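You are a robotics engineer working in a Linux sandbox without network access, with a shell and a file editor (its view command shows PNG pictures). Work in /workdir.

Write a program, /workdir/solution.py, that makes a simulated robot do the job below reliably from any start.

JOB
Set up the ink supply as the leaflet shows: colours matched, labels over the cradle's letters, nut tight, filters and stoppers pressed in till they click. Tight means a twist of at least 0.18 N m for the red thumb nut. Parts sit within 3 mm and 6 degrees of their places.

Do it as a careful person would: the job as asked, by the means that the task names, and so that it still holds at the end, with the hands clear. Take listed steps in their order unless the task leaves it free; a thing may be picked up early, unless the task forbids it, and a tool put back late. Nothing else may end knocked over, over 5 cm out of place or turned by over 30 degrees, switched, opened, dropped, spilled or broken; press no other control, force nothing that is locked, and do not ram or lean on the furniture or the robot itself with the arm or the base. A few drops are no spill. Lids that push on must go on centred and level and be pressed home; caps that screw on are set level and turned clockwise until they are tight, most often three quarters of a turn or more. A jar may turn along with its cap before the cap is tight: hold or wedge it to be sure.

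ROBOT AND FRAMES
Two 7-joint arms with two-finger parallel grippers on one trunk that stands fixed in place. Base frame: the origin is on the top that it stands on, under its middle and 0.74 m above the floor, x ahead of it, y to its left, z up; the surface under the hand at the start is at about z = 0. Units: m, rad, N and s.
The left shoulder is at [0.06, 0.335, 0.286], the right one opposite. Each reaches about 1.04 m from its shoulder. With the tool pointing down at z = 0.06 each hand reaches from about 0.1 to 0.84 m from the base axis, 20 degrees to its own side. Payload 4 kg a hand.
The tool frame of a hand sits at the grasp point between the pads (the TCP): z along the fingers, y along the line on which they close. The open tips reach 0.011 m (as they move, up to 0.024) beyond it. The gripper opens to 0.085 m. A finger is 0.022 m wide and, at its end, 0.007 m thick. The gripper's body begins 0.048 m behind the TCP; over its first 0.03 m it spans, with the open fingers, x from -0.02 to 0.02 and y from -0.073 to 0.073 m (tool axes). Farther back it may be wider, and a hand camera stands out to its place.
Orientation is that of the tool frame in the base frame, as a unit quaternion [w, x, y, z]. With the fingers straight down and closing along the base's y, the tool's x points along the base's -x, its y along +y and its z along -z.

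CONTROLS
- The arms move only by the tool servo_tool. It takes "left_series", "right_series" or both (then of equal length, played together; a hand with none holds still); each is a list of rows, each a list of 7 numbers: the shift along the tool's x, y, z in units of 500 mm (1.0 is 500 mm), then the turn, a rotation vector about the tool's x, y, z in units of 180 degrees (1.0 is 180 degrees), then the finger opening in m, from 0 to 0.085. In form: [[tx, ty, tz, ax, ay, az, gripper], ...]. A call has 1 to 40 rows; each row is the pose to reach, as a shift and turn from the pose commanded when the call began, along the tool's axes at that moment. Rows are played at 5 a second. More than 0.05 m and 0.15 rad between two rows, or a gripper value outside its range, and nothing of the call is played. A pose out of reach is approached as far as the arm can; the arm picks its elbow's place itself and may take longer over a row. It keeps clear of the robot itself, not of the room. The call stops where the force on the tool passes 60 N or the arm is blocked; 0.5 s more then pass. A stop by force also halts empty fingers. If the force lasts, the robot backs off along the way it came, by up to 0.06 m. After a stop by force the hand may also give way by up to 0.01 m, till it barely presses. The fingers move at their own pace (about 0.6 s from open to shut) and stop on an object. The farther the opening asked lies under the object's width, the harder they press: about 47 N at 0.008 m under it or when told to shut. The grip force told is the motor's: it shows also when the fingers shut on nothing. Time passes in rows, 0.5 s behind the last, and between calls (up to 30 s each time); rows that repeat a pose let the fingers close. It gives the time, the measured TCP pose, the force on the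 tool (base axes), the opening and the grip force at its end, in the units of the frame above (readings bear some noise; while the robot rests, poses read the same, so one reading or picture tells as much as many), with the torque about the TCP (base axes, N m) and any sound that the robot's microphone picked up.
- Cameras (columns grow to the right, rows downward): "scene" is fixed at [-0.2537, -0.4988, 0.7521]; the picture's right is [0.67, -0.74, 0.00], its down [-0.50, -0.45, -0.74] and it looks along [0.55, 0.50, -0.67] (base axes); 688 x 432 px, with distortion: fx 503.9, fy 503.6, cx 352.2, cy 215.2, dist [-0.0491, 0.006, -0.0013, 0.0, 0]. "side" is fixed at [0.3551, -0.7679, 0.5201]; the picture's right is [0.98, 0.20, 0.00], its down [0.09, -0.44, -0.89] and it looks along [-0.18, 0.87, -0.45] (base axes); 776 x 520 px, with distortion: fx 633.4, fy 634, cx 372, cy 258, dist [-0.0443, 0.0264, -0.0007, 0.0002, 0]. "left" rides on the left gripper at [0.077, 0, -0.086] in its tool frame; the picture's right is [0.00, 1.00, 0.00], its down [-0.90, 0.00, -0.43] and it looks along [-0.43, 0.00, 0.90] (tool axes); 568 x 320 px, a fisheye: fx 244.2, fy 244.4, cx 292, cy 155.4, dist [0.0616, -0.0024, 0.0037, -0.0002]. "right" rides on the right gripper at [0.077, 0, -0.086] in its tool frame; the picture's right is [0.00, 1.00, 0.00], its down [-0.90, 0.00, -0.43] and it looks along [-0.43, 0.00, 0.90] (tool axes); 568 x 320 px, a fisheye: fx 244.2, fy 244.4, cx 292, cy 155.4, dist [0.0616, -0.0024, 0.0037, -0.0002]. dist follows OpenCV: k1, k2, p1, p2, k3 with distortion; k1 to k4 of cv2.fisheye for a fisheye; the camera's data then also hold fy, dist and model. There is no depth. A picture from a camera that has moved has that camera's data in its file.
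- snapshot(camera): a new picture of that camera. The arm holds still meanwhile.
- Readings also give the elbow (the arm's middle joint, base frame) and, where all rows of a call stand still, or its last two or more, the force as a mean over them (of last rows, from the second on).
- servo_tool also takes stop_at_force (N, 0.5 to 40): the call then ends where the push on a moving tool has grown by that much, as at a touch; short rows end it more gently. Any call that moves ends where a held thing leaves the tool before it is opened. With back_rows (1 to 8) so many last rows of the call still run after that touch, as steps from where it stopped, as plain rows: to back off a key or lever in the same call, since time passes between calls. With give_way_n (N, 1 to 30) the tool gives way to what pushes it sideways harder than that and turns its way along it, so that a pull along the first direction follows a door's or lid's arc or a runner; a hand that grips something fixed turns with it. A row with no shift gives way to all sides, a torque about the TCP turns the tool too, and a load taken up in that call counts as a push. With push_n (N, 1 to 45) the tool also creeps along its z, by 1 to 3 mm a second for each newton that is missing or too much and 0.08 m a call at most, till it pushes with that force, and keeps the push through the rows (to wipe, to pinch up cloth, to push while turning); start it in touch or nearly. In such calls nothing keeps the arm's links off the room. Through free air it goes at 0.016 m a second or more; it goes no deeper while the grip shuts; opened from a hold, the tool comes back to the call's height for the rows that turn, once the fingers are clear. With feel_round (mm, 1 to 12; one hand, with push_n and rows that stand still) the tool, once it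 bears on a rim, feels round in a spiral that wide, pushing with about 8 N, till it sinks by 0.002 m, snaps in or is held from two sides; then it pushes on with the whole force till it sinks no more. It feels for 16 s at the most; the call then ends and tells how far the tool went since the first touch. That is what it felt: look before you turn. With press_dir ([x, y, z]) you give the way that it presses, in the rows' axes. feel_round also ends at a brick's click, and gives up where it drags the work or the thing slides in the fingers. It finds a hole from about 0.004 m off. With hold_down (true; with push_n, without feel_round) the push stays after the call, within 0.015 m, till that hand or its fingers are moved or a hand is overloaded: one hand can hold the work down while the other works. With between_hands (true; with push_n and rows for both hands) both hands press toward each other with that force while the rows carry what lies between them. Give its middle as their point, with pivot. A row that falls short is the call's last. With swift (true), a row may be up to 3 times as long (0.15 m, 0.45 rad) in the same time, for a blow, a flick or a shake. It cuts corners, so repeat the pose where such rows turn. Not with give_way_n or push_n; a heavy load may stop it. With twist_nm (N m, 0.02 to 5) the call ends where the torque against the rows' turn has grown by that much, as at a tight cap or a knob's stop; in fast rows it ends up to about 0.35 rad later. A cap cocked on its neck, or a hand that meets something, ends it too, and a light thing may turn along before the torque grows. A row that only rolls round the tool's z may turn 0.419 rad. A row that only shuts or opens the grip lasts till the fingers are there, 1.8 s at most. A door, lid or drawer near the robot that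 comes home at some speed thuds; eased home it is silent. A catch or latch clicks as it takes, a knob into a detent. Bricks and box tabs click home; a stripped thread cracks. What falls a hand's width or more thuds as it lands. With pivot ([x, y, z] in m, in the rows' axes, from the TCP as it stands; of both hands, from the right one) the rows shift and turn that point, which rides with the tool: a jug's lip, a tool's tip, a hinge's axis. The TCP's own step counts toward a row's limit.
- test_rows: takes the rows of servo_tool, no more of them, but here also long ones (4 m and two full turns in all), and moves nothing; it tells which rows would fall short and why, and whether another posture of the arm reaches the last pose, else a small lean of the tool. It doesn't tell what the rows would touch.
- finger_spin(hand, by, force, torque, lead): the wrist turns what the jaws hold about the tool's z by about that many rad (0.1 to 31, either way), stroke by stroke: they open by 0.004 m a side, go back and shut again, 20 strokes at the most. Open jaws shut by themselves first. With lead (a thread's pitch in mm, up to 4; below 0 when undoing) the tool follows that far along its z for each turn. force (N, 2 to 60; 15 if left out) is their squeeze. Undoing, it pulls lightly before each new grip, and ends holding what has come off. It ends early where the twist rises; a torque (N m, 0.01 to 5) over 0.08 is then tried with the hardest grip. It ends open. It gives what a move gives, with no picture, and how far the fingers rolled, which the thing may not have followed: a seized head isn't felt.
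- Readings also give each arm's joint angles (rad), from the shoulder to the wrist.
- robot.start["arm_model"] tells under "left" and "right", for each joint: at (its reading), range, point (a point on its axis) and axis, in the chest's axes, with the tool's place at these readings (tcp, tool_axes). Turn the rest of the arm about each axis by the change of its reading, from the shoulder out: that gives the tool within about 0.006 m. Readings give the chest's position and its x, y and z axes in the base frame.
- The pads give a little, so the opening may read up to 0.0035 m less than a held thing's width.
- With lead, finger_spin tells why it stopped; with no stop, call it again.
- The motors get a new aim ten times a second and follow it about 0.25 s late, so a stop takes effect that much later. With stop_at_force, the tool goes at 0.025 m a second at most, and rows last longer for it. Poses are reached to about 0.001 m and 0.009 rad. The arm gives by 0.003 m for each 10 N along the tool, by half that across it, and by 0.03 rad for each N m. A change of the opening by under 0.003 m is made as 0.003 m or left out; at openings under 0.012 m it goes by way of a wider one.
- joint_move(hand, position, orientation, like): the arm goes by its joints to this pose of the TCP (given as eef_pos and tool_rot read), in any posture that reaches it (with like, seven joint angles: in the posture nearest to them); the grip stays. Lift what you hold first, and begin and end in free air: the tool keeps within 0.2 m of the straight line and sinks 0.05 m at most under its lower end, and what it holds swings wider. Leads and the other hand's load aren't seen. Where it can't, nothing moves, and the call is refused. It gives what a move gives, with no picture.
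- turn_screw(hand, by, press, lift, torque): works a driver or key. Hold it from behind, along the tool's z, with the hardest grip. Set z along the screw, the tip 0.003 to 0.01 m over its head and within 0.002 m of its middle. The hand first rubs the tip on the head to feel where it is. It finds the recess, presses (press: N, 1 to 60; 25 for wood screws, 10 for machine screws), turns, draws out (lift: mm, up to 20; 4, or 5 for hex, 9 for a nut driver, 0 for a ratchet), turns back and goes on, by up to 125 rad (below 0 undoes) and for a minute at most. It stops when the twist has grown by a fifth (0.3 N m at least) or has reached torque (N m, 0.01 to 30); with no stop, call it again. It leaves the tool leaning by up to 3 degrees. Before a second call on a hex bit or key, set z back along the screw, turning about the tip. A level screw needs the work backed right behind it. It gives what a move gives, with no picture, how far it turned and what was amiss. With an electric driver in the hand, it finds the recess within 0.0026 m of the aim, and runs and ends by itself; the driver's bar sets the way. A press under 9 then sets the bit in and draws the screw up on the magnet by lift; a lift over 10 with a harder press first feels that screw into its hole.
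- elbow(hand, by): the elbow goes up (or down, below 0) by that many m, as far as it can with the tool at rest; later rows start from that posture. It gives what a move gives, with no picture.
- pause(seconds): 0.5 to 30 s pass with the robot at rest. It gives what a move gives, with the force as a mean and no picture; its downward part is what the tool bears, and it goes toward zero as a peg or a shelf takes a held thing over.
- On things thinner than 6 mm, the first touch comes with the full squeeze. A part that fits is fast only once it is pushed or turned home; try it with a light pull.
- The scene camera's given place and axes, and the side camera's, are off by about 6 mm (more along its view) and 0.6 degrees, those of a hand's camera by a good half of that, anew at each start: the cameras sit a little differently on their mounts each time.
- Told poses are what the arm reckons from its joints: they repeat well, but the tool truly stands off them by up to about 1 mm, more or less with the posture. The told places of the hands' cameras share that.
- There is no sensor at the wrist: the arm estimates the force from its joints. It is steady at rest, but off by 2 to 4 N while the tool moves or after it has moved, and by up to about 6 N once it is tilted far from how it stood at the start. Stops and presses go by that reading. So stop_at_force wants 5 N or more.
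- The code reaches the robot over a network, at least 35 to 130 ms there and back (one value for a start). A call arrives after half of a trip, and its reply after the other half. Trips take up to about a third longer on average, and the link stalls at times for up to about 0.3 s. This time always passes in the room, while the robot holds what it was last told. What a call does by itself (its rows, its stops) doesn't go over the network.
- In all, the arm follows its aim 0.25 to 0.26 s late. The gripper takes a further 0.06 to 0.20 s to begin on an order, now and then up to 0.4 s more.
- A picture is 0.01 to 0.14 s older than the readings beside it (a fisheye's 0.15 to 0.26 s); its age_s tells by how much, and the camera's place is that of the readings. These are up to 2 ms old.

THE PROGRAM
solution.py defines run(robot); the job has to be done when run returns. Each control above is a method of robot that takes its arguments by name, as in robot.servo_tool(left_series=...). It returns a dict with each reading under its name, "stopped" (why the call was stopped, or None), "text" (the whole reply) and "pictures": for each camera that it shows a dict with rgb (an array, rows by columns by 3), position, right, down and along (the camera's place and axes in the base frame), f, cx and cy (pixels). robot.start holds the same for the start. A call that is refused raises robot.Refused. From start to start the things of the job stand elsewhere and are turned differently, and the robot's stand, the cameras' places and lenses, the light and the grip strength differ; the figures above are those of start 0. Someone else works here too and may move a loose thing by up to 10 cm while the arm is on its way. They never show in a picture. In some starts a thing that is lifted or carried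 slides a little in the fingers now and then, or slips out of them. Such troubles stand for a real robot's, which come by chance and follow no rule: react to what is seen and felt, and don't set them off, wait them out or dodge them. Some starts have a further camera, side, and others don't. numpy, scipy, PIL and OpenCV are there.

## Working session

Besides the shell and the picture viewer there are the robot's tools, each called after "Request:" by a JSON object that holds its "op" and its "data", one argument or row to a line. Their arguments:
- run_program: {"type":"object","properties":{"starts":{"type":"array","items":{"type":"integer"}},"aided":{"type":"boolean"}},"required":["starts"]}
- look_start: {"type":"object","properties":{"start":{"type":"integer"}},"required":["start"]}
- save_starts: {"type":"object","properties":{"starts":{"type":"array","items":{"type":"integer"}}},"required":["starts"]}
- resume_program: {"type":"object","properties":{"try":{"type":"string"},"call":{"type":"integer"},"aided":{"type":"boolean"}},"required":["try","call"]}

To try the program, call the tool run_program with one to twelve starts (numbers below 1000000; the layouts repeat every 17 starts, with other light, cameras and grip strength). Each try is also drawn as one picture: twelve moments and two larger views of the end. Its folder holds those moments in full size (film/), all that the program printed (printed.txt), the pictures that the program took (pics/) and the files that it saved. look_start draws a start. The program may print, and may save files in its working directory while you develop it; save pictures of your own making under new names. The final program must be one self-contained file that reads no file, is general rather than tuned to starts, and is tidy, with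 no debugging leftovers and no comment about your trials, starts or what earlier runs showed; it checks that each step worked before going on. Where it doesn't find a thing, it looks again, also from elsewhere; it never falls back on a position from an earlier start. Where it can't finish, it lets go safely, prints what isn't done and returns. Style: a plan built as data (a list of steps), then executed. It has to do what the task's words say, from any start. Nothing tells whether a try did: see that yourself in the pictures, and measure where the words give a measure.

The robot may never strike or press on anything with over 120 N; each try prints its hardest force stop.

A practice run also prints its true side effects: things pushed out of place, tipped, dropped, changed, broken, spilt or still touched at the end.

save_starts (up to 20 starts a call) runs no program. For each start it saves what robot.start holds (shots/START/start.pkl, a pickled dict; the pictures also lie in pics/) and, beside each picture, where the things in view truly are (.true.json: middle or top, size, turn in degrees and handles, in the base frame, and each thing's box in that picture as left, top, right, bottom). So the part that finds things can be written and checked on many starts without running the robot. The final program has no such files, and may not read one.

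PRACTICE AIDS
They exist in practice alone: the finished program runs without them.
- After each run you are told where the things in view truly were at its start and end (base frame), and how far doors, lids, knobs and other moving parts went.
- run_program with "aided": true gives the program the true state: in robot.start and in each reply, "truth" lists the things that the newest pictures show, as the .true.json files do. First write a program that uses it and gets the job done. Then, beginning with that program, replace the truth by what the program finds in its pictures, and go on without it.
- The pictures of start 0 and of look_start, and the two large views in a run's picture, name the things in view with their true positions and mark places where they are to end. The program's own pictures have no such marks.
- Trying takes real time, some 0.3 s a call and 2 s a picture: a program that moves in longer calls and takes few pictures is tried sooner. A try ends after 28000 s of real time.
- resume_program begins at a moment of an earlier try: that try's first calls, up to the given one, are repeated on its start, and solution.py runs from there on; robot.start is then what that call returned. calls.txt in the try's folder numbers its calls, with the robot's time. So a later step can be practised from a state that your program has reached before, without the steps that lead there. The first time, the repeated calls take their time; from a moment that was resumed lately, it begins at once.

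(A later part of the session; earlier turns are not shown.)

```bash
cd /workdir && ls -la . src dev && wc -l src/* && cat dev/build.py
```

```text
.:
total 120
drwxr-xr-x  9 agent agent  4096 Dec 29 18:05 .
drwxr-xr-x 22 root  root   4096 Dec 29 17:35 ..
drwxr-xr-x  2 agent agent  4096 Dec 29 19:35 dev
drwxr-xr-x  2 agent agent  4096 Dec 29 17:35 pics
drwxr-xr-x 29 agent agent  4096 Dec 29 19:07 runs
drwxr-xr-x 19 agent agent  4096 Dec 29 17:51 shots
-rw-r--r--  1 agent agent 66719 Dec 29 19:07 solution.py
drwxr-xr-x  2 agent agent  4096 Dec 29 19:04 src
drwxr-xr-x  3 agent agent  4096 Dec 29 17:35 start0
drwxr-xr-x  2 agent agent  4096 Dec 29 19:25 tmp
-rw-r--r--  1 agent agent 15475 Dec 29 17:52 truth_all.txt

dev:
total 168
drwxr-xr-x 2 agent agent 4096 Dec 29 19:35 .
drwxr-xr-x 9 agent agent 4096 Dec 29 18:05 ..
-rw-r--r-- 1 agent agent 5101 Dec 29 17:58 base0.py
-rw-r--r-- 1 agent agent  280 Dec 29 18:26 build.py
-rw-r--r-- 1 agent agent 1470 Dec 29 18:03 cam.py
-rw-r--r-- 1 agent agent  675 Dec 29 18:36 dbg.py
-rw-r--r-- 1 agent agent 1063 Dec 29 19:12 ds.py
-rw-r--r-- 1 agent agent 2291 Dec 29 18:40 exp1.py
-rw-r--r-- 1 agent agent 1960 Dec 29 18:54 exp2.py
-rw-r--r-- 1 agent agent 1868 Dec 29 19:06 exp3.py
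-rw-r--r-- 1 agent agent 3131 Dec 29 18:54 expbase.py
-rw-r--r-- 1 agent agent 2934 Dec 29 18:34 fake.py
-rwxr-xr-x 1 agent agent  165 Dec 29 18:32 lg.sh
-rw-r--r-- 1 agent agent  912 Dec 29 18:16 load.py
-rw-r--r-- 1 agent agent 1472 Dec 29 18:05 m1.py
-rw-r--r-- 1 agent agent 3873 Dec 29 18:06 m2.py
-rw-r--r-- 1 agent agent 3080 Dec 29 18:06 m3.py
-rw-r--r-- 1 agent agent  881 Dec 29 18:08 m4.py
-rw-r--r-- 1 agent agent 1355 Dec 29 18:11 m5.py
-rw-r--r-- 1 agent agent  966 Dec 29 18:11 m6.py
-rw-r--r-- 1 agent agent  966 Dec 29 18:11 m7.py
-rw-r--r-- 1 agent agent 3519 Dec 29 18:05 measure.py
-rw-r--r-- 1 agent agent  576 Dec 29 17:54 mont.py
-rw-r--r-- 1 agent agent 1100 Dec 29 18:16 t1.py
-rw-r--r-- 1 agent agent 1210 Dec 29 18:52 t10.py
-rw-r--r-- 1 agent agent  819 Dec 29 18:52 t11.py
-rw-r--r-- 1 agent agent  459 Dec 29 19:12 t12.py
-rw-r--r-- 1 agent agent 1367 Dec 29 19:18 t13.py
-rw-r--r-- 1 agent agent  519 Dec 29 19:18 t14.py
-rw-r--r-- 1 agent agent  951 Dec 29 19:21 t15.py
-rw-r--r-- 1 agent agent  523 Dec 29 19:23 t16.py
-rw-r--r-- 1 agent agent  875 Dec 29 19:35 t17.py
-rw-r--r-- 1 agent agent  593 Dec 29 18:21 t2.py
-rw-r--r-- 1 agent agent  374 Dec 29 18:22 t3.py
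-rw-r--r-- 1 agent agent  295 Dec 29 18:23 t4.py
-rw-r--r-- 1 agent agent  620 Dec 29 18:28 t5.py
-rw-r--r-- 1 agent agent 2276 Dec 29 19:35 t6.py
-rw-r--r-- 1 agent agent  550 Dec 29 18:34 t7.py
-rw-r--r-- 1 agent agent  269 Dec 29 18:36 t8.py
-rw-r--r-- 1 agent agent  213 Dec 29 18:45 t9.py
-rw-r--r-- 1 agent agent 2381 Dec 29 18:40 trace.py

src:
total 100
drwxr-xr-x 2 agent agent  4096 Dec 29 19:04 .
drwxr-xr-x 9 agent agent  4096 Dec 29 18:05 ..
-rw-r--r-- 1 agent agent  9134 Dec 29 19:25 a_head.py
-rw-r--r-- 1 agent agent  3843 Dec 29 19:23 b_shapes.py
-rw-r--r-- 1 agent agent 17987 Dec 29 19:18 c_vision.py
-rw-r--r-- 1 agent agent  7811 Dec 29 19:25 d_arm.py
-rw-r--r-- 1 agent agent  7568 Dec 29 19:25 e_bench.py
-rw-r--r-- 1 agent agent 10962 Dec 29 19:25 f_pilot.py
-rw-r--r-- 1 agent agent 10646 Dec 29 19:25 g_grips.py
-rw-r--r-- 1 agent agent 14970 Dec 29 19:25 h_finder.py
  242 src/a_head.py
  103 src/b_shapes.py
  334 src/c_vision.py
  169 src/d_arm.py
  167 src/e_bench.py
  203 src/f_pilot.py
  213 src/g_grips.py
  251 src/h_finder.py
 1682 total
import sys,glob
src=''.join(open(f).read() for f in sorted(glob.glob('/workdir/src/*.py')))
for t in sys.argv[1:]: src+='\n\n'+open(f'/workdir/dev/{t}.py').read()
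open('/workdir/solution.py','w').write(src); compile(src,'solution.py','exec'); print(len(src.splitlines()),'lines')
```

```bash
cd /workdir && cat src/a_*.py src/b_*.py
```

```text
"""Set up the ink supply: tanks, clamp bar, thumb nut, air filters, stoppers."""
import itertools
from contextlib import suppress
from dataclasses import dataclass, replace
from functools import cached_property, lru_cache

import cv2
import numpy as np
from scipy.linalg import block_diag
from scipy.spatial import ConvexHull
from scipy.spatial.transform import Rotation

MM = 0.001
DEG = np.pi / 180
X, Y, Z = np.eye(3)
HANDS = ("left", "right")


class Trouble(Exception):
    """A move or a look did not go as meant; the step may be tried again."""


# ---------------------------------------------------------------- geometry

def unit(v):
    v = np.asarray(v, float)
    return v / np.maximum(np.linalg.norm(v, axis=-1, keepdims=True), 1e-12)


def turn(rotvec):
    return Rotation.from_rotvec(rotvec).as_matrix()


def rotvec(R):
    return Rotation.from_matrix(R).as_rotvec()


def angle(a, b):
    return float(np.arccos(np.clip(unit(a) @ unit(b), -1, 1)))


def swing(a, b):
    """The shortest turn that takes direction a to direction b."""
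    axis = np.cross(a, b)
    if np.linalg.norm(axis) < 1e-9:
        axis = np.cross(a, X if abs(a[0]) < 0.9 else Y)
    return turn(unit(axis) * angle(a, b))


class Pose:
    """A rigid frame: axes R, origin p.  `a @ b` chains frames, `a(points)` maps points."""

    def __init__(self, R=None, p=(0, 0, 0)):
        self.R = np.eye(3) if R is None else np.array(R, float)
        self.p = np.array(p, float)

    def __matmul__(self, other):
        return Pose(self.R @ other.R, self(other.p))

    def __call__(self, points):
        return np.asarray(points) @ self.R.T + self.p

    def inv(self):
        return Pose(self.R.T, -self.R.T @ self.p)

    def shifted(self, by):
        return Pose(self.R, self.p + by)

    def turned(self, by):
        """Turned about its own origin by a rotation vector of the parent frame."""
        return Pose(turn(by) @ self.R, self.p)

    def gap(self, other):
        return np.linalg.norm(other.p - self.p), np.linalg.norm(rotvec(self.R.T @ other.R))

    @property
    def yaw(self):
        return np.arctan2(self.R[1, 0], self.R[0, 0])


def upright(p, yaw=0.0):
    return Pose(turn(Z * yaw), p)


def spins(count):
    return [upright((0, 0, 0), 2 * np.pi * k / count) for k in range(count)]


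class Solids:
    """Boxes and cylinders (round about their own z), for sight lines and clearances."""

    def __init__(self, R=(), c=(), half=(), round_=()):
        self.R = np.reshape(R, (-1, 3, 3))
        self.c = np.reshape(c, (-1, 3))
        self.half = np.reshape(half, (-1, 3))
        self.round = np.array(round_, bool)

    def __add__(self, other):
        return Solids(np.r_[self.R, other.R], np.r_[self.c, other.c],
                      np.r_[self.half, other.half], np.r_[self.round, other.round])

    def placed(self, pose):
        return Solids(pose.R @ self.R, pose(self.c), self.half, self.round)

    def grown(self, by):
        return Solids(self.R, self.c, self.half + by, self.round)

    def __getitem__(self, keep):
        return Solids(self.R[keep], self.c[keep], self.half[keep], self.round[keep])

    def within(self, point, radius):
        """Which of the solids come this near to the point."""
        return np.linalg.norm(np.maximum(np.abs(self._local(point)[:, 0]) - self.half, 0), axis=1) < radius

    def near(self, point, radius):
        return self[self.within(point, radius)]

    def _local(self, points):
        return (np.reshape(points, (1, -1, 3)) - self.c[:, None]) @ self.R

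    def distance(self, points):
        """Signed distance of each point from the nearest solid."""
        if not len(self.c):
            return np.ones(len(points))
        q = np.abs(self._local(points))
        q[self.round, :, 0] = np.hypot(q[self.round, :, 0], q[self.round, :, 1])
        q[self.round, :, 1] = 0
        q -= self.half[:, None]
        outside = np.sqrt((np.maximum(q, 0) ** 2).sum(2))
        return (outside + np.minimum(q.max(2), 0)).min(0)

    def hide(self, eye, points):
        """Which points lie behind a solid, seen from the eye."""
        o = self._local(eye)
        d = self._local(points) - o + 1e-12
        a, b = (-self.half[:, None] - o) / d, (self.half[:, None] - o) / d
        enter, leave = np.minimum(a, b).max(2), np.maximum(a, b).min(2)
        dd, od = (d[..., :2] ** 2).sum(2), (o[..., :2] * d[..., :2]).sum(2)
        disc = od ** 2 - dd * ((o[..., :2] ** 2).sum(2) - self.half[:, :1] ** 2)
        root, ring = np.sqrt(np.maximum(disc, 0)), self.round[:, None]
        enter = np.where(ring, np.maximum(enter, (-od - root) / dd), enter)
        leave = np.where(ring, np.minimum(leave, (-od + root) / dd), leave)
        return ((enter < leave) & (enter < 1) & (leave > 0)).any(0)

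    def skins(self, step, faces=True):
        """For each solid, points spread over its faces, or else only along its edges."""
        out = []
        for R, c, half, ring in zip(self.R, self.c, self.half, self.round):
            counts = np.maximum(np.ceil(2 * half / step).astype(int) + 1, [5 * ring, 5 * ring, 0])
            g = np.stack(np.meshgrid(*[np.linspace(-1, 1, n) for n in counts]), -1).reshape(-1, 3)
            g = g[(np.abs(g) > 0.999).sum(1) >= (1 if faces else 2)]
            if ring:
                g[:, :2] = unit(g[:, :2]) * np.abs(g[:, :2]).max(1, keepdims=True)
            out.append((g * half) @ R.T + c)
        return out

    def skin(self, step, faces=True):
        return np.concatenate(self.skins(step, faces))


def box(xs, ys, zs):
    """A box between the given limits, in millimetres."""
    lim = np.array([xs, ys, zs], float) * MM
    return Solids(np.eye(3), lim.mean(1), np.ptp(lim, axis=1) / 2, [False])


def cylinder(x, y, radius, zs):
    solid = box((x - radius, x + radius), (y - radius, y + radius), zs)
    return Solids(solid.R, solid.c, solid.half, [True])


def beam(a, b, width, depth, round_=False):
    """A bar from a to b, `width` across along x as far as it can be; in millimetres."""
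    a, b = np.array(a, float), np.array(b, float)
    half = np.array([width, depth, np.linalg.norm(b - a)]) / 2
    return Solids(swing(Z, b - a), (a + b) / 2 * MM, half * MM, [round_])


class Shape:
    """A part's solids and the edges that a camera sees on it (built in millimetres)."""

    def __init__(self, step):
        self.step = step
        self.solids = Solids()
        self.points, self.tangents = np.zeros((0, 3)), np.zeros((0, 3))
        self.flanks = []

    def _add(self, points, tangents):
        self.points = np.r_[self.points, points * MM]
        self.tangents = np.r_[self.tangents, np.broadcast_to(unit(tangents), points.shape)]

    def line(self, a, b):
        a, b = np.array(a, float), np.array(b, float)
        n = int(np.clip(np.linalg.norm(b - a) / self.step, 1, 40))
        self._add(a + (np.arange(n)[:, None] + 0.75) / (n + 0.5) * (b - a), b - a)

    def loop(self, corners):
        for a, b in zip(corners, corners[1:] + corners[:1]):
            self.line(a, b)

    def rectangle(self, xs, ys, z):
        self.loop([(xs[i], ys[j], z) for i, j in ((0, 0), (1, 0), (1, 1), (0, 1))])

    def ring(self, x, y, radius, z):
        n = max(16, int(2 * np.pi * radius / self.step))
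        t = np.arange(n) * 2 * np.pi / n
        self._add(np.c_[x + radius * np.cos(t), y + radius * np.sin(t), 0 * t + z],
                  np.c_[-np.sin(t), np.cos(t), 0 * t])

    def block(self, xs, ys, zs, foot=True):
        self.solids += box(xs, ys, zs)
        for z in zs if foot else zs[1:]:
            self.rectangle(xs, ys, z)
        for x, y in itertools.product(xs, ys):
            self.line((x, y, zs[0]), (x, y, zs[1]))

    def lathe(self, profile, x=0.0, y=0.0, rims=None):
        """A turned piece from (radius, z) pairs; `rims` picks those that show as rings."""
        for (r0, z0), (r1, z1) in zip(profile, profile[1:]):
            self.solids += cylinder(x, y, min(r0, r1), (z0, z1))
            n = max(1, int((z1 - z0) / self.step))
            for t in (np.arange(n) + 0.75) / (n + 0.5):
                self.flanks.append([x, y, z0 + t * (z1 - z0), r0 + t * (r1 - r0), (r1 - r0) / (z1 - z0)])
        for k in range(len(profile)) if rims is None else rims:
            self.ring(x, y, *profile[k])

    def edges(self, eye):
        """Points and tangents of all edges, with the outlines of turned pieces from this eye."""
        points, tangents = [self.points], [self.tangents]
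        if self.flanks:
            f = np.array(self.flanks)
            centre, radius, slope = f[:, :3] * MM, f[:, 3] * MM, f[:, 4]
            d = eye - centre
            cosine = (radius + slope * d[:, 2]) / np.maximum(np.hypot(d[:, 0], d[:, 1]), 1e-9)
            ok = np.abs(cosine) < 0.9
            for side in (-1, 1):
                t = np.arctan2(d[ok, 1], d[ok, 0]) + side * np.arccos(cosine[ok])
                out = np.c_[np.cos(t), np.sin(t), 0 * t]
                points.append(centre[ok] + radius[ok, None] * out)
                tangents.append(unit(Z + slope[ok, None] * out))
        return np.concatenate(points), np.concatenate(tangents)


# ---------------------------------------------------------------- the kit and the hand (mm)

SLOT_X = {"cyan": -72.3, "magenta": -34.15, "yellow": 34.15, "black": 72.3}
SLOT_FLOOR, CRADLE_TOP, POST_TOP = 12, 44.5, 117
TANK_HEIGHT, PORT_HEIGHT, PORT_Y = 84, 12, 15.7
BOARD_TOP = 9 * MM


def board_shape():
    """The kit board with its rack and the rests for the bar; x runs away from the robot."""
    s = Shape(8)
    s.block((-140, 140), (-310, 310), (0, 9), foot=False)
    s.block((-108, -12), (-296, -130), (9, 19), foot=False)
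    for y in (-276, -234, -192, -150):
        s.ring(-30, y, 2.9, 19)
        s.ring(-90, y, 4.3, 19)
    for y in (-246, -174):
        s.solids += box((94, 126), (y - 4, y + 4), (9, 18))
    return s


def cradle_shape():
    """Origin under the middle; the letters face -y."""
    s = Shape(3)
    s.block((-105, 105), (-45, 45), (0, 10), foot=False)
    s.block((-98.5, 98.5), (-31.15, 31.15), (10, CRADLE_TOP), foot=False)
    for x in SLOT_X.values():
        s.rectangle((x - 15.7, x + 15.7), (-24.7, 24.7), CRADLE_TOP)
    s.lathe([(6, CRADLE_TOP), (6, 93)], rims=[1])
    s.lathe([(2.9, 93), (2.9, POST_TOP)], rims=[])
    return s


def tank_shape():
    """Origin in the middle of the body; the label and the wide port are at -y."""
    s, top = Shape(2.5), TANK_HEIGHT / 2
    s.block((-14.9, 14.9), (-23.9, 23.9), (-top, top - 0.2))
    for y, outer, bore in ((-PORT_Y, 6.7, 4.75), (PORT_Y, 5.3, 3.3)):
        s.lathe([(outer, top), (outer, top + PORT_HEIGHT)], y=y, rims=[1])
        s.ring(0, y, bore, top + PORT_HEIGHT)
    s.loop([(x, -24, z) for x, z in ((-12.3, -4.5), (12.3, -4.5), (12.3, 37.5), (-12.3, 37.5))])
    return s


def bar_shape():
    s = Shape(4)
    s.block((-90, 90), (-7, 7), (-5, 5))
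    for z in (-5, 5):
        s.ring(0, 0, 3.5, z)
    return s


def nut_shape():
    s = Shape(2)
    s.lathe([(13.6, -8), (13.6, 7.5)], rims=[0])
    s.solids += cylinder(0, 0, 13, (-8, 8))
    for z, radius in itertools.product((-8, 8), (3, 12.9)):
        s.ring(0, 0, radius, z)
    return s


def filter_shape():
    """Origin in the body; the longer, chamfered spigot at -z goes into the tank."""
    s = Shape(1)
    s.lathe([(8, -5), (8, 5)])
    s.lathe([(2.75, 5), (2.75, 11.15)], rims=[1])
    s.lathe([(1.5, -12), (2.75, -10.7), (2.75, -5)], rims=[0])
    return s


def stopper_shape():
    """Origin in the head; the plug is at -z."""
    s = Shape(1)
    s.lathe([(7.1, -6), (7.1, 5.3), (6.4, 6)], rims=[0, 2])
    s.lathe([(2.8, -13), (4, -11.2), (4, -6)], rims=[0])
    return s


def tip_reach(opening):
    """How far the finger tips stand out beyond the TCP (m)."""
    return np.sqrt(0.0564 ** 2 - (opening / 2 - 0.006) ** 2) - 0.032


def finger_solids(opening):
    """The pads with their backing, and the links that carry them, in the tool frame."""
    y, tip = opening / MM / 2, tip_reach(opening) / MM
    knuckle = (0, 66, -66 - 0.62 * y)
    pad = box((-11, 11), (y, y + 7), (tip - 38, tip)) + box((-8, 8), (y + 7, y + 13), (tip - 44, tip - 7))
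    links = (box((-14, 14), (y + 2, y + 31), (tip - 58, tip - 42))
             + beam((0, y + 25, tip - 50), knuckle, 28, 14) + beam((0, 30, -88), knuckle, 18, 14)
             + beam((0, y + 7, tip - 44), (0, 13, -82), 39, 12))
    mirror = upright((0, 0, 0), np.pi)
    return pad + pad.placed(mirror), links + links.placed(mirror)


PALM = box((-16, 16), (-38, 38), (-106, -49))
WRIST = (cylinder(0, 0, 39, (-200, -104)) + cylinder(0, 0, 47, (-350, -200))
         + box((-57, -30), (-14, 14), (-123, -84)) + box((30, 82), (-48, 48), (-168, -138))
         + beam((80, 0, -88), (93, 0, -116), 28, 28) + beam((35, 0, -125), (78, 0, -107), 10, 10))
CAMERA_MOUNT = Pose(Rotation.from_matrix([[0, -0.9031, -0.4294], [1, 0, 0], [0, -0.4294, 0.9031]]).as_matrix(),
                    (0.0768, 0, -0.0858))
```

```bash
cd /workdir && cat src/c_*.py src/d_*.py
```

```text
# ---------------------------------------------------------------- seeing

class Lens:
    """What is learnt about one hand camera: how it sits on its mount, and its colour cast."""

    def __init__(self):
        self.error = np.zeros(6)
        self.gains = None

    @property
    def correction(self):
        return Pose(turn(self.error[3:]), self.error[:3])


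class View:
    """One picture of a hand camera."""

    def __init__(self, picture, lens, opening):
        self.lens, self.opening = lens, opening
        self.rgb = np.asarray(picture["rgb"], np.uint8)
        axes = np.array([picture["right"], picture["down"], picture["along"]]).T
        self.told = Pose(Rotation.from_matrix(axes).as_matrix(), picture["position"])
        self.tool = self.told @ CAMERA_MOUNT.inv()
        self.focal = np.array([picture["f"], picture["fy"]])
        self.centre = np.array([picture["cx"], picture["cy"]])
        self.bend = np.r_[np.asarray(picture["dist"])[3::-1], 1]
        pads, links = finger_solids(opening)
        self.fingers = (pads.grown(0.8 * MM) + (links + PALM).grown(2.5 * MM)).placed(self.tool)
        self.smooth = cv2.GaussianBlur(self.rgb.astype(np.float32), (0, 0), 0.7)
        rough = np.linalg.norm(self.smooth[:, 1:] - self.smooth[:, :-1], axis=2)
        self.grain = float(np.median(rough[:, 100:-100]))
        lit = cv2.blur(self.smooth.max(2), (5, 5)) > 12
        rows, columns = np.indices(lit.shape)
        radius = np.hypot(columns - self.centre[0], rows - self.centre[1])
        self.inside = radius < np.percentile(radius[lit], 99.9) - 8

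    @property
    def camera(self):
        return self.told @ self.lens.correction

    def project(self, points):
        c = self.camera.inv()(points)
        r = np.hypot(c[..., 0], c[..., 1]) + 1e-12
        theta = np.minimum(np.arctan2(r, c[..., 2]), 1.6)
        scale = theta * np.polyval(self.bend, theta ** 2) / r
        return c[..., :2] * scale[..., None] * self.focal + self.centre

    def slopes(self, points, normals):
        """Pixels that each point moves along its normal for a metre along each base axis."""
        uv = self.project(points)
        return np.stack([((self.project(points + 1e-5 * a) - uv) * normals).sum(-1) / 1e-5 for a in (X, Y, Z)], -1)

    def ray(self, uv):
        xy = (np.asarray(uv) - self.centre) / self.focal
        theta = bent = np.linalg.norm(xy) + 1e-12
        for _ in range(8):
            theta = bent / np.polyval(self.bend, theta ** 2)
        return self.camera.R @ np.r_[xy / bent * np.sin(theta), np.cos(theta)]

    def on_level(self, uv, z):
        ray, eye = self.ray(uv), self.camera.p
        return eye + ray * (z - eye[2]) / min(ray[2], -1e-3)

    def pixel_size(self, point):
        return np.linalg.norm(point - self.camera.p) / self.focal[0]

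    def sample(self, image, uv):
        uv = np.asarray(uv, np.float32).reshape(-1, np.shape(uv)[-2], 2)
        return cv2.remap(image.astype(np.float32, copy=False), uv[..., 0], uv[..., 1], cv2.INTER_LINEAR)

    def sees(self, points, screens=None):
        uv = self.project(points)
        size = np.array(self.inside.shape[::-1])
        pixel = np.clip(uv, 0, size - 1).astype(int)
        framed = ((uv > 4) & (uv < size - 5)).all(-1) & self.inside[pixel[:, 1], pixel[:, 0]]
        solids = self.fingers if screens is None else self.fingers + screens
        return framed & ~solids.hide(self.camera.p, points)

    def shadow(self, solids):
        """The pixels that the solids cover."""
        mask = np.zeros(self.inside.shape, np.uint8)
        for points in solids.skins(0.04, faces=False):
            if (self.camera.inv()(points)[:, 2] > 0).any():
                cv2.fillConvexPoly(mask, cv2.convexHull(np.round(self.project(points)).astype(np.int32)), 1)
        return mask > 0

    @cached_property
    def clear(self):
        return self.inside & ~self.shadow(self.fingers)

    @cached_property
    def balanced(self):
        """Colours with the cast taken out, judged by the grey things that fill most of a wide view."""
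        if self.lens.gains is None:
            pixels = self.smooth[self.clear]
            pixels = pixels[pixels.mean(1) > np.median(pixels.mean(1))]
            cast = np.median(pixels / pixels.mean(1, keepdims=True), axis=0)
            self.lens.gains = (1 / cast).astype(np.float32)
        return self.smooth * self.lens.gains

    @lru_cache(64)
    def likeness(self, colour, size=0.0):
        """For each pixel, from 0 to 1, how much it looks like a thing of this colour and at most this size."""
        hue, vivid, bright = cv2.split(cv2.cvtColor(self.balanced, cv2.COLOR_RGB2HSV))
        if colour in HUES:
            middle, spread, low, high = HUES[colour]
            like = (np.abs((hue - middle + 180) % 360 - 180) < spread) & (vivid > low) & (vivid <= high) & (bright > 28)
            return like.astype(np.float32)
        kernel = np.ones((int(size * self.focal[0] / max(self.told.p[2] - 0.02, 0.08)) | 1,) * 2, np.uint8)
        lighter = cv2.morphologyEx(np.log(self.balanced[..., 2] + 8), cv2.MORPH_TOPHAT, kernel)
        white = np.clip((lighter - 0.15) / 0.3, 0, 1) * np.clip((0.32 - vivid) / 0.12, 0, 1)
        if colour == "white":
            return white
        darker = cv2.morphologyEx(np.log(bright + 8), cv2.MORPH_BLACKHAT, kernel)
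        return np.maximum(np.clip((darker - 0.2 - 0.7 * vivid) / 0.3, 0, 1) * (vivid < 0.5), 0.3 * white)  # black shines

    def plan_view(self, image, z, xs, ys, veil=False):
        """The image laid flat on the level z, rows along x and columns along y; and where that is valid."""
        grid = np.stack(np.meshgrid(xs, ys, [z], indexing="ij"), -1)[:, :, 0]
        uv = self.project(grid)
        return self.sample(image, uv), self.sample(self.clear & ~np.asarray(veil), uv) > 0.99


# hue and its spread in degrees, least and most saturation
HUES = {"cyan": (197, 16, 0.42, 1), "magenta": (329, 17, 0.33, 1), "yellow": (52, 10, 0.55, 1),
        "red": (2, 12, 0.48, 1), "brown": (27, 16, 0.2, 0.62)}


def find_edges(view, shape, pose, screens, reach):
    """For each visible edge point of the shape, the nearest colour step across it in the picture."""
    eye = pose.inv()(view.camera.p)
    points, tangents = shape.edges(eye)
    own = shape.solids.grown(-0.05 * MM).hide(eye, points + unit(eye - points) * 0.3 * MM)
    keep = ~own & view.sees(pose(points), screens)
    points, tangents = pose(points[keep]), tangents[keep] @ pose.R.T
    if not len(points):
        return points, np.zeros((0, 2)), np.zeros(0), np.zeros(0)
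    uv = view.project(points)
    along = unit(view.project(points + 1e-4 * tangents) - uv)
    normals = along[:, ::-1] * [-1, 1]
    steps = np.arange(-reach - 1, reach + 1.01, 0.5)
    line = uv[:, None] + steps[:, None] * normals[:, None]
    profile = sum(view.sample(view.smooth, line + k * along[:, None]) for k in (-0.9, 0, 0.9)) / 3
    rise, steps = np.linalg.norm(profile[:, 2:] - profile[:, :-2], axis=2), steps[1:-1]
    left, here, right = rise[:, :-2], rise[:, 1:-1], rise[:, 2:]
    merit = np.sqrt(here) * np.exp(-(steps[1:-1] / reach) ** 2) * ((here >= left) & (here >= right))
    best = np.arange(len(uv)), merit.argmax(1)
    bend = np.minimum(left[best] - 2 * here[best] + right[best], -1e-6)
    offsets = steps[1:-1][best[1]] + np.clip(0.25 * (left[best] - right[best]) / bend, -0.5, 0.5)
    strength = np.clip((here[best] - 1.5 * view.grain - 0.5) / (8 + 2 * view.grain), 0, 1) * (merit[best] > 0)
    return points, normals, offsets, strength


@dataclass
class Fit:
    pose: Pose
    support: float      # share of the visible edges that the pictures bear out
    count: int          # how many edge points were visible


def freedom(shift, tilt, axes=np.eye(3)):
    """How firmly a fit is tied to its first guess: leeway in mm and degrees along the given axes."""
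    leeway = np.r_[np.broadcast_to(shift, 3) * MM, np.broadcast_to(tilt, 3) * DEG]
    frame = np.kron(np.eye(2), axes)
    return frame @ np.diag(leeway ** -2.0) @ frame.T


def robust_step(rows, offsets, strength, scale, stiffness, drift):
    """Least squares with outliers played down, and a spring back to the first guess."""
    step = np.zeros(rows.shape[1])
    for width in (2 * scale, scale, scale, scale):
        weight = strength / (1 + ((offsets - rows @ step) / width) ** 2) ** 2 / 0.6 ** 2
        weighted = rows.T * weight
        step = np.linalg.solve(weighted @ rows + stiffness, weighted @ offsets - stiffness @ drift)
    return step


def refine(shape, guess, views, stiffness, screens=None, reaches=(5, 3.5, 2.5, 2, 2), start=None):
    """Move the shape until its edges lie on the edges in the pictures."""
    pose = start or guess
    for reach in reaches:
        rows, offsets, strengths = [], [], []
        for view in views:
            points, normals, offset, strength = find_edges(view, shape, pose, screens, reach)
            slope = view.slopes(points, normals)
            rows.append(np.c_[slope, np.cross(points - pose.p, slope)])
            offsets.append(offset)
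            strengths.append(strength)
        rows, offsets, strengths = map(np.concatenate, (rows, offsets, strengths))
        drift = np.r_[pose.p - guess.p, rotvec(pose.R @ guess.R.T)]
        step = robust_step(rows, offsets, strengths, 0.35 * reach, stiffness, drift)
        pose = pose.shifted(step[:3]).turned(step[3:])
    borne_out = np.sqrt(strengths) * np.exp(-((offsets - rows @ step) / 0.8) ** 2)
    return Fit(pose, float(borne_out.sum() / (len(offsets) + 5)), len(offsets))


def calibrate(lens, views, things):
    """Find how the camera sits on its mount from views of things that stand still on the table.

    `things` lists (shape, pose, screens); the improved poses are returned.  The unknowns are the
    mount's error, each thing's shift and turn, and the arm's own small error in each view."""
    stiffness = block_diag(freedom(3, 0.4), *[freedom((30, 30, 0.3), (0.03, 0.03, 5))] * len(things),
                           *[freedom(0.5, 0.07)] * len(views))
    state = np.r_[lens.error, np.zeros(len(stiffness) - 6)].reshape(-1, 6)
    for reach in (8, 6, 4, 3, 8, 6, 4, 3, 5, 3, 2, 2):
        rows, offsets, strengths = [], [], []
        for (k, (shape, pose, screens)), (v, view) in itertools.product(enumerate(things, 1), enumerate(views, 1)):
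            lens.error = state[0] + state[-v]
            pose = pose.shifted(state[k, :3]).turned(state[k, 3:])
            points, normals, offset, strength = find_edges(view, shape, pose, screens, reach)
            slope = view.slopes(points, normals)
            row = np.zeros((len(points), *state.shape))
            row[:, 0] = row[:, -v] = -np.c_[slope @ view.told.R, np.cross(points - view.camera.p, slope) @ view.told.R]
            row[:, k] = np.c_[slope, np.cross(points - pose.p, slope)]
            rows.append(row.reshape(len(points), state.size))
            offsets.append(offset)
            strengths.append(strength)
        step = robust_step(*map(np.concatenate, (rows, offsets, strengths)), 0.35 * reach, stiffness, state.ravel())
        state = state + step.reshape(-1, 6)
    lens.error = state[0]
    return [pose.shifted(s[:3]).turned(s[3:]) for (_, pose, _), s in zip(things, state[1:])]


def in_front(view, screens, point):
    """The pixels that are hidden by what stands nearer to the camera than the point."""
    eye = view.camera.p
    return view.shadow(screens.near(eye, np.linalg.norm(point - eye)).grown(1.5 * MM)) | ~view.clear


def silhouettes(shape, attitudes, point, slack, floors, evidence):
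    """Poses near the point and on one of the floors, best first, whose silhouettes cover the most evidence.

    `evidence` pairs each view with an image that is above zero on the thing and below zero beside it."""
    skins = [skin[ConvexHull(skin).vertices] for skin in shape.solids.skins(1, faces=False)]
    points, cuts = np.concatenate(skins), np.cumsum([len(skin) for skin in skins])[:-1]
    radius = np.linalg.norm(points, axis=1).max()
    step, turned = min(radius / 10, 0.003), points @ attitudes.transpose(0, 2, 1)
    across = np.arange(-slack, slack, step)
    shifts = np.stack(np.meshgrid(across, across, floors), -1).reshape(-1, 3)
    origins = np.c_[np.tile(point[:2], (len(turned), 1)), -turned[..., 2].min(1)]
    scores = np.zeros((len(turned), len(shifts)), np.float32)
    for view, image in evidence:
        size, centre = view.pixel_size(point), view.project(point)
        zoom = min(1.0, 22 * size / radius)
        half, leeway = int(1.3 * radius / size * zoom) + 1, int((1.5 * slack + 0.5 * radius) / size * zoom) + 1
        window = np.c_[zoom * np.eye(2), half + leeway - zoom * centre]
        patch = cv2.warpAffine(cv2.GaussianBlur(image, (0, 0), 0.4 / zoom), window, (2 * (half + leeway) + 1,) * 2)
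        moved = view.project(shifts + point - shifts.mean(0)) - centre
        for score, corners, origin in zip(scores, turned, origins + shifts.mean(0)):
            middle, stencil = view.project(origin), np.zeros((2 * half + 1,) * 2, np.uint8)
            outline = np.round(16 * ((view.project(corners + origin) - middle) * zoom + half)).astype(np.int32)
            for piece in np.split(outline, cuts):
                cv2.fillConvexPoly(stencil, cv2.convexHull(piece), 1, shift=4)
            match = cv2.matchTemplate(patch, stencil.astype(np.float32), cv2.TM_CCORR) * (size / zoom) ** 2
            score += view.sample(match, ((moved + middle - centre) * zoom + leeway).reshape(len(across), -1, 2)).ravel()
    return [Pose(attitudes[k], origins[k] + shifts[scores[k].argmax()]) for k in np.argsort(-scores.max(1))]


def coverage(shape, pose, evidence):
    """How well the silhouette parts the thing's colour from its surroundings: 1 at best, 0 by chance."""
    inner, outer = [], []
    for view, image in evidence:
        covered, ringed = (view.shadow(shape.solids.grown(by).placed(pose)) for by in (-0.3 * MM, 3.5 * MM))
        inner.append(image[covered & (image != 0)])
        outer.append(image[ringed & ~covered & (image != 0)])
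    inner, outer = np.concatenate(inner), np.concatenate(outer)
    return float(inner.mean() - outer.mean()) if len(inner) > 10 and len(outer) > 10 else 0.0


def find_board(views):
    """The kit board: a brown oblong of known size with no brown round it."""
    cell = 0.005
    xs, ys = np.arange(-0.1, 0.9, cell), np.arange(-1.1, 1.1, cell)
    flat = [view.plan_view(view.likeness("brown"), BOARD_TOP, xs, ys) for view in views]
    seen = sum(valid.astype(np.float32) for _, valid in flat)
    brown = (sum(image * valid for image, valid in flat) / np.maximum(seen, 1) - 0.35) * (seen > 0)
    inner, outer = (cv2.boxFilter(brown.astype(np.float32), -1, (int(0.62 / cell) + k, int(0.28 / cell) + k),
                                  normalize=False) for k in (0, 16))
    merit = 3 * inner - 2 * outer
    i, j = np.unravel_index(merit.argmax(), merit.shape)
    fit = refine(BOARD, upright((xs[i], ys[j], 0)), views, freedom((20, 20, 0.1), (0.02, 0.02, 3)),
                 reaches=(8, 6, 4, 3, 2, 2))
    return fit if inner[i, j] > 0.15 * 0.62 * 0.28 / cell ** 2 and fit.support > 0.2 else None


def cradle_guesses(views, board):
    """Poses at which the empty cradle's top, light with four dark slots, matches the views."""
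    cell = 0.002
    xs, ys = board.p[0] + np.arange(-0.32, 0.32, cell), board.p[1] + np.arange(-0.45, 0.45, cell)
    flat = [view.plan_view(np.log(view.balanced.min(2) + 10), BOARD_TOP + CRADLE_TOP * MM, xs, ys) for view in views]
    grid = np.stack(np.meshgrid(*[np.arange(-54, 55) * cell / MM] * 2, indexing="ij"), -1)
    found = []
    for yaw in np.arange(0, 180, 4) * DEG:
        x, y = np.abs(np.moveaxis(grid @ turn(Z * yaw)[:2, :2], -1, 0))
        slots = (y < 24.7) & (np.minimum(np.abs(x - SLOT_X["yellow"]), np.abs(x - SLOT_X["black"])) < 15.7)
        top = (x < 98.5) & (y < 31.15) & ~slots
        rim = (x < 104) & (y < 36) & ~top & ~slots
        pattern = (top / top.sum() - 0.7 * slots / slots.sum() - 0.3 * rim / rim.sum()).astype(np.float32)
        merit = np.max([cv2.filter2D(image, -1, pattern)
                        - 5 * cv2.filter2D((~valid).astype(np.float32), -1, np.abs(pattern))
                        for image, valid in flat], 0)
        i, j = np.unravel_index(merit.argmax(), merit.shape)
        found.append((merit[i, j], upright((xs[i], ys[j], BOARD_TOP), yaw)))
    return [pose for _, pose in sorted(found, key=lambda item: -item[0])[:5]]


def letter_votes(cradle, views):
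    """How much of the cradle's cyan, magenta and yellow squares shows where this pose has them."""
    votes = 0.0
    for view, colour in itertools.product(views, ("cyan", "magenta", "yellow")):
        square = [(SLOT_X[colour] + x, -31.3, z) for x in (-11, -6, 0, 6, 11) for z in (19, 24, 30, 36, 40)]
        points = cradle(np.array(square) * MM)
        facing = -unit(view.camera.p - points[12]) @ cradle.R[:, 1] > 0.15
        votes += facing * (view.sample(view.likeness(colour), view.project(points))[0] * view.sees(points)).mean()
    return votes


def label_votes(tank, views, screens):
    """Above zero where the pictures show the label on the side where this pose has it, or none on the other."""
    votes = 0.0
    for view, side in itertools.product(views, (-1, 1)):
        label, plain = (tank(np.array([(x, 24.1 * side, z) for x in (-9.5, 9.5) for z in zs]) * MM)
                        for zs in ((0, 8, 16, 24, 32), (-9, -12, -15)))
        facing = side * unit(view.camera.p - label[2]) @ tank.R[:, 1]
        seen = [view.sample(view.balanced.min(2), view.project(p))[0][view.sees(p, screens)] for p in (label, plain)]
        if facing > 0.1 and min(map(len, seen)) >= 3:
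            paler = np.log((np.median(seen[0]) + 8) / (np.median(seen[1]) + 8))
            votes -= side * min(3 * facing, 1) * np.clip((paler - 0.4) / 0.3, -1, 1)
    return votes


BOARD, CRADLE = board_shape(), cradle_shape()


# ---------------------------------------------------------------- the arms

OPEN = 0.085
DOWN = np.diag([-1.0, 1.0, -1.0])


def zyz(R):
    """Both ways of making up each turn from turns about z, y and z."""
    first, last = np.arctan2(R[:, 1, 2], R[:, 0, 2]), np.arctan2(R[:, 2, 1], -R[:, 2, 0])
    middle = np.arccos(np.clip(R[:, 2, 2], -1, 1))
    return np.c_[first, middle, last], np.c_[first + np.pi, -middle, last + np.pi]


def between(a, b, share):
    return Pose(a.R @ turn(share * rotvec(a.R.T @ b.R)), a.p + share * (b.p - a.p))


class Chain:
    """The joints of one arm."""

    def __init__(self, start, hand):
        model = start["arm_model"][hand]
        chest = Pose(np.array(start["chest axes"]).T, start["chest position"])
        self.at, self.limits = np.array(model["at"]), np.array(model["range"]).T
        self.points, self.axes = chest(model["point"]), unit(np.array(model["axis"]) @ chest.R.T)
        self.tool = chest @ Pose(Rotation.from_matrix(np.array(model["tool_axes"]).T).as_matrix(), model["tcp"])
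        points, axes, self.raised = self.place(np.zeros(7))
        self.signs = np.sign([axis @ (Z, Y)[j % 2] for j, axis in enumerate(axes)])
        self.shoulder = np.r_[points[0, :2], points[1, 2]]
        self.lengths = np.diff(np.r_[points[1::2, 2], self.raised.p[2]])

    def place(self, q):
        """The joints' places and axes and the tool's pose at these joint angles."""
        frame, points, axes = Pose(), [], []
        for point, axis, R in zip(self.points, self.axes, turn(self.axes * (q - self.at)[:, None])):
            points.append(frame(point))
            axes.append(frame.R @ axis)
            frame = frame @ Pose(R, point - R @ point)
        return np.array(points), np.array(axes), frame @ self.tool

    def postures(self, pose):
        """Joint angles, near enough for planning, that reach the pose with the elbow up; and their strain."""
        upper, fore, hand = self.lengths
        span = pose.p - hand * pose.R[:, 2] - self.shoulder
        reach, ahead = np.linalg.norm(span), unit(span)
        if not upper - fore + 0.05 < reach < upper + fore - 0.03:
            return np.zeros((0, 7)), np.zeros(0)
        swivel = np.linspace(-0.9, 0.9, 19)
        lift = np.arccos((upper ** 2 + reach ** 2 - fore ** 2) / (2 * upper * reach))
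        bend = np.arccos((reach ** 2 - upper ** 2 - fore ** 2) / (2 * upper * fore))
        side = unit(np.cross(Z, ahead))
        R = turn(swivel[:, None] * ahead) @ np.c_[np.cross(side, ahead), side, ahead] @ turn(-lift * Y)
        wrists = zyz((R @ turn(bend * Y)).transpose(0, 2, 1) @ pose.R @ self.raised.R.T)
        q = np.concatenate([np.c_[a, 0 * swivel + bend, b] for a in zyz(R) for b in wrists])
        q = (q * self.signs + np.pi) % (2 * np.pi) - np.pi
        slack = np.minimum(q - self.limits[0], self.limits[1] - q)
        slack[:, 5] = np.minimum(slack[:, 5], np.abs(q[:, 5]))
        strain = 1.5 * np.tile(swivel, 4) ** 2 + 12 * (np.maximum(0.5 - slack, 0) ** 2).sum(1) + 0.1 * q[:, 2] ** 2
        strain += 4 * max(1.2 - bend, 0) ** 2
        keep = slack.min(1) > 0.15
        return q[keep], strain[keep]

    def follow(self, q, a, b):
        """The joint angles with which a straight move from a to b would end, or None if it cannot be made."""
        distance, turning = a.gap(b)
        for share in np.linspace(0, 1, 2 + int(max(distance / 0.05, turning / 0.15)))[1:]:
            options, strain = self.postures(between(a, b, share))
            jumps = np.linalg.norm(options - q, axis=1)
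            if not len(options) or jumps.min() > 0.6:
                return None
            q = options[np.argmin(jumps + 0.1 * strain)]
        return q

    def stages(self, a, b):
        """The stops that cut a sweep from joint angles a to b into legs on which the tool goes nearly straight."""
        tools = np.array([self.place(q)[2].p for q in np.linspace(a, b, 9)])
        way, offsets = unit(tools[-1] - tools[0]), tools - tools[0]
        straying = np.linalg.norm(offsets - np.outer(offsets @ way, way), axis=1).max()
        if straying < 0.16 and min(tools[0, 2], tools[-1, 2]) - tools[:, 2].min() < 0.035:
            return []
        middle = (a + b) / 2
        return self.stages(a, middle) + [(self.place(middle)[2], middle)] + self.stages(middle, b)

    def limbs(self, q):
        """Solids round the whole arm at these joint angles."""
        points, _, tool = self.place(q)
        corners = np.array([self.shoulder * [1, 1, 0], self.shoulder, points[3], points[5], tool.p]) / MM
        return sum((beam(a, b, 120, 120, True).grown([0, 0, 0.03]) for a, b in zip(corners, corners[1:])), Solids())


class Link:
    """The line to the robot, with its newest readings."""

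    def __init__(self, robot):
        self.robot, self.readings = robot, robot.start

    def call(self, control, **arguments):
        try:
            self.readings = getattr(self.robot, control)(**arguments)
        except self.robot.Refused as refusal:
            raise Trouble(f"{control} was refused: {refusal}") from None
        return self.readings


class Arm:
    """One arm with its hand and camera."""

    def __init__(self, link, hand):
        self.link, self.hand = link, hand
        self.chain, self.lens = Chain(link.readings, hand), Lens()
        self.opening = OPEN
        self.load = None        # the part in the fingers
        self.hold = None        # its pose in the tool frame
        self.grasp = None       # the grip in which it was taken

    def read(self, name):
        return np.array(self.link.readings[f"{self.hand}_{name}"])

    @property
    def pose(self):
        return Pose(Rotation.from_quat(np.roll(self.read("tool_rot"), -1)).as_matrix(), self.read("eef_pos"))

    @property
    def joints(self):
        return self.read("joint angles")

    @property
    def width(self):
        return float(self.read("gripper_width"))

    @property
    def holds(self):
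        """Whether the fingers stand as they would round their load."""
        return self.load is not None and -0.0055 < self.width - self.grasp.width < 0.003

    def body(self, opening):
        """The hand at this opening, unless it has a load."""
        return hand_body(self.width if self.load else opening, self.load, self.hold)

    @property
    def load_pose(self):
        return self.pose @ self.hold

    def glide(self, target, opening=None, stride=0.04, rest=0, **options):
        """A straight move; `rest` adds rows that stand still at the end."""
        self.opening = self.opening if opening is None else float(np.clip(opening, 0, OPEN))
        move = self.pose.inv() @ target
        shift, turning = move.p, rotvec(move.R)
        count = int(np.clip(max(np.linalg.norm(shift) / stride, np.linalg.norm(turning) / 0.14), 0, 39 - rest)) + 1
        shares = np.minimum(np.arange(1, count + rest + 1) / count, 1)
        rows = [[*(share * shift / 0.5).tolist(), *(share * turning / np.pi).tolist(), self.opening] for share in shares]
        return self.link.call("servo_tool", **{f"{self.hand}_series": rows}, **options)

    def shift(self, by, **options):
        return self.glide(self.pose.shifted(by), **options)

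    def grip(self, opening, rest=1):
        return self.glide(self.pose, opening, rest=rest)

    def sweep(self, target, posture):
        """A move by the joints, through free air."""
        quaternion = np.roll(Rotation.from_matrix(target.R).as_quat(), 1)
        return self.link.call("joint_move", hand=self.hand, position=target.p.tolist(),
                              orientation=quaternion.tolist(), like=posture.tolist())

    def look(self):
        picture = self.link.robot.snapshot(camera=self.hand)["pictures"][self.hand]
        return View(picture, self.lens, min(self.width, OPEN))
```

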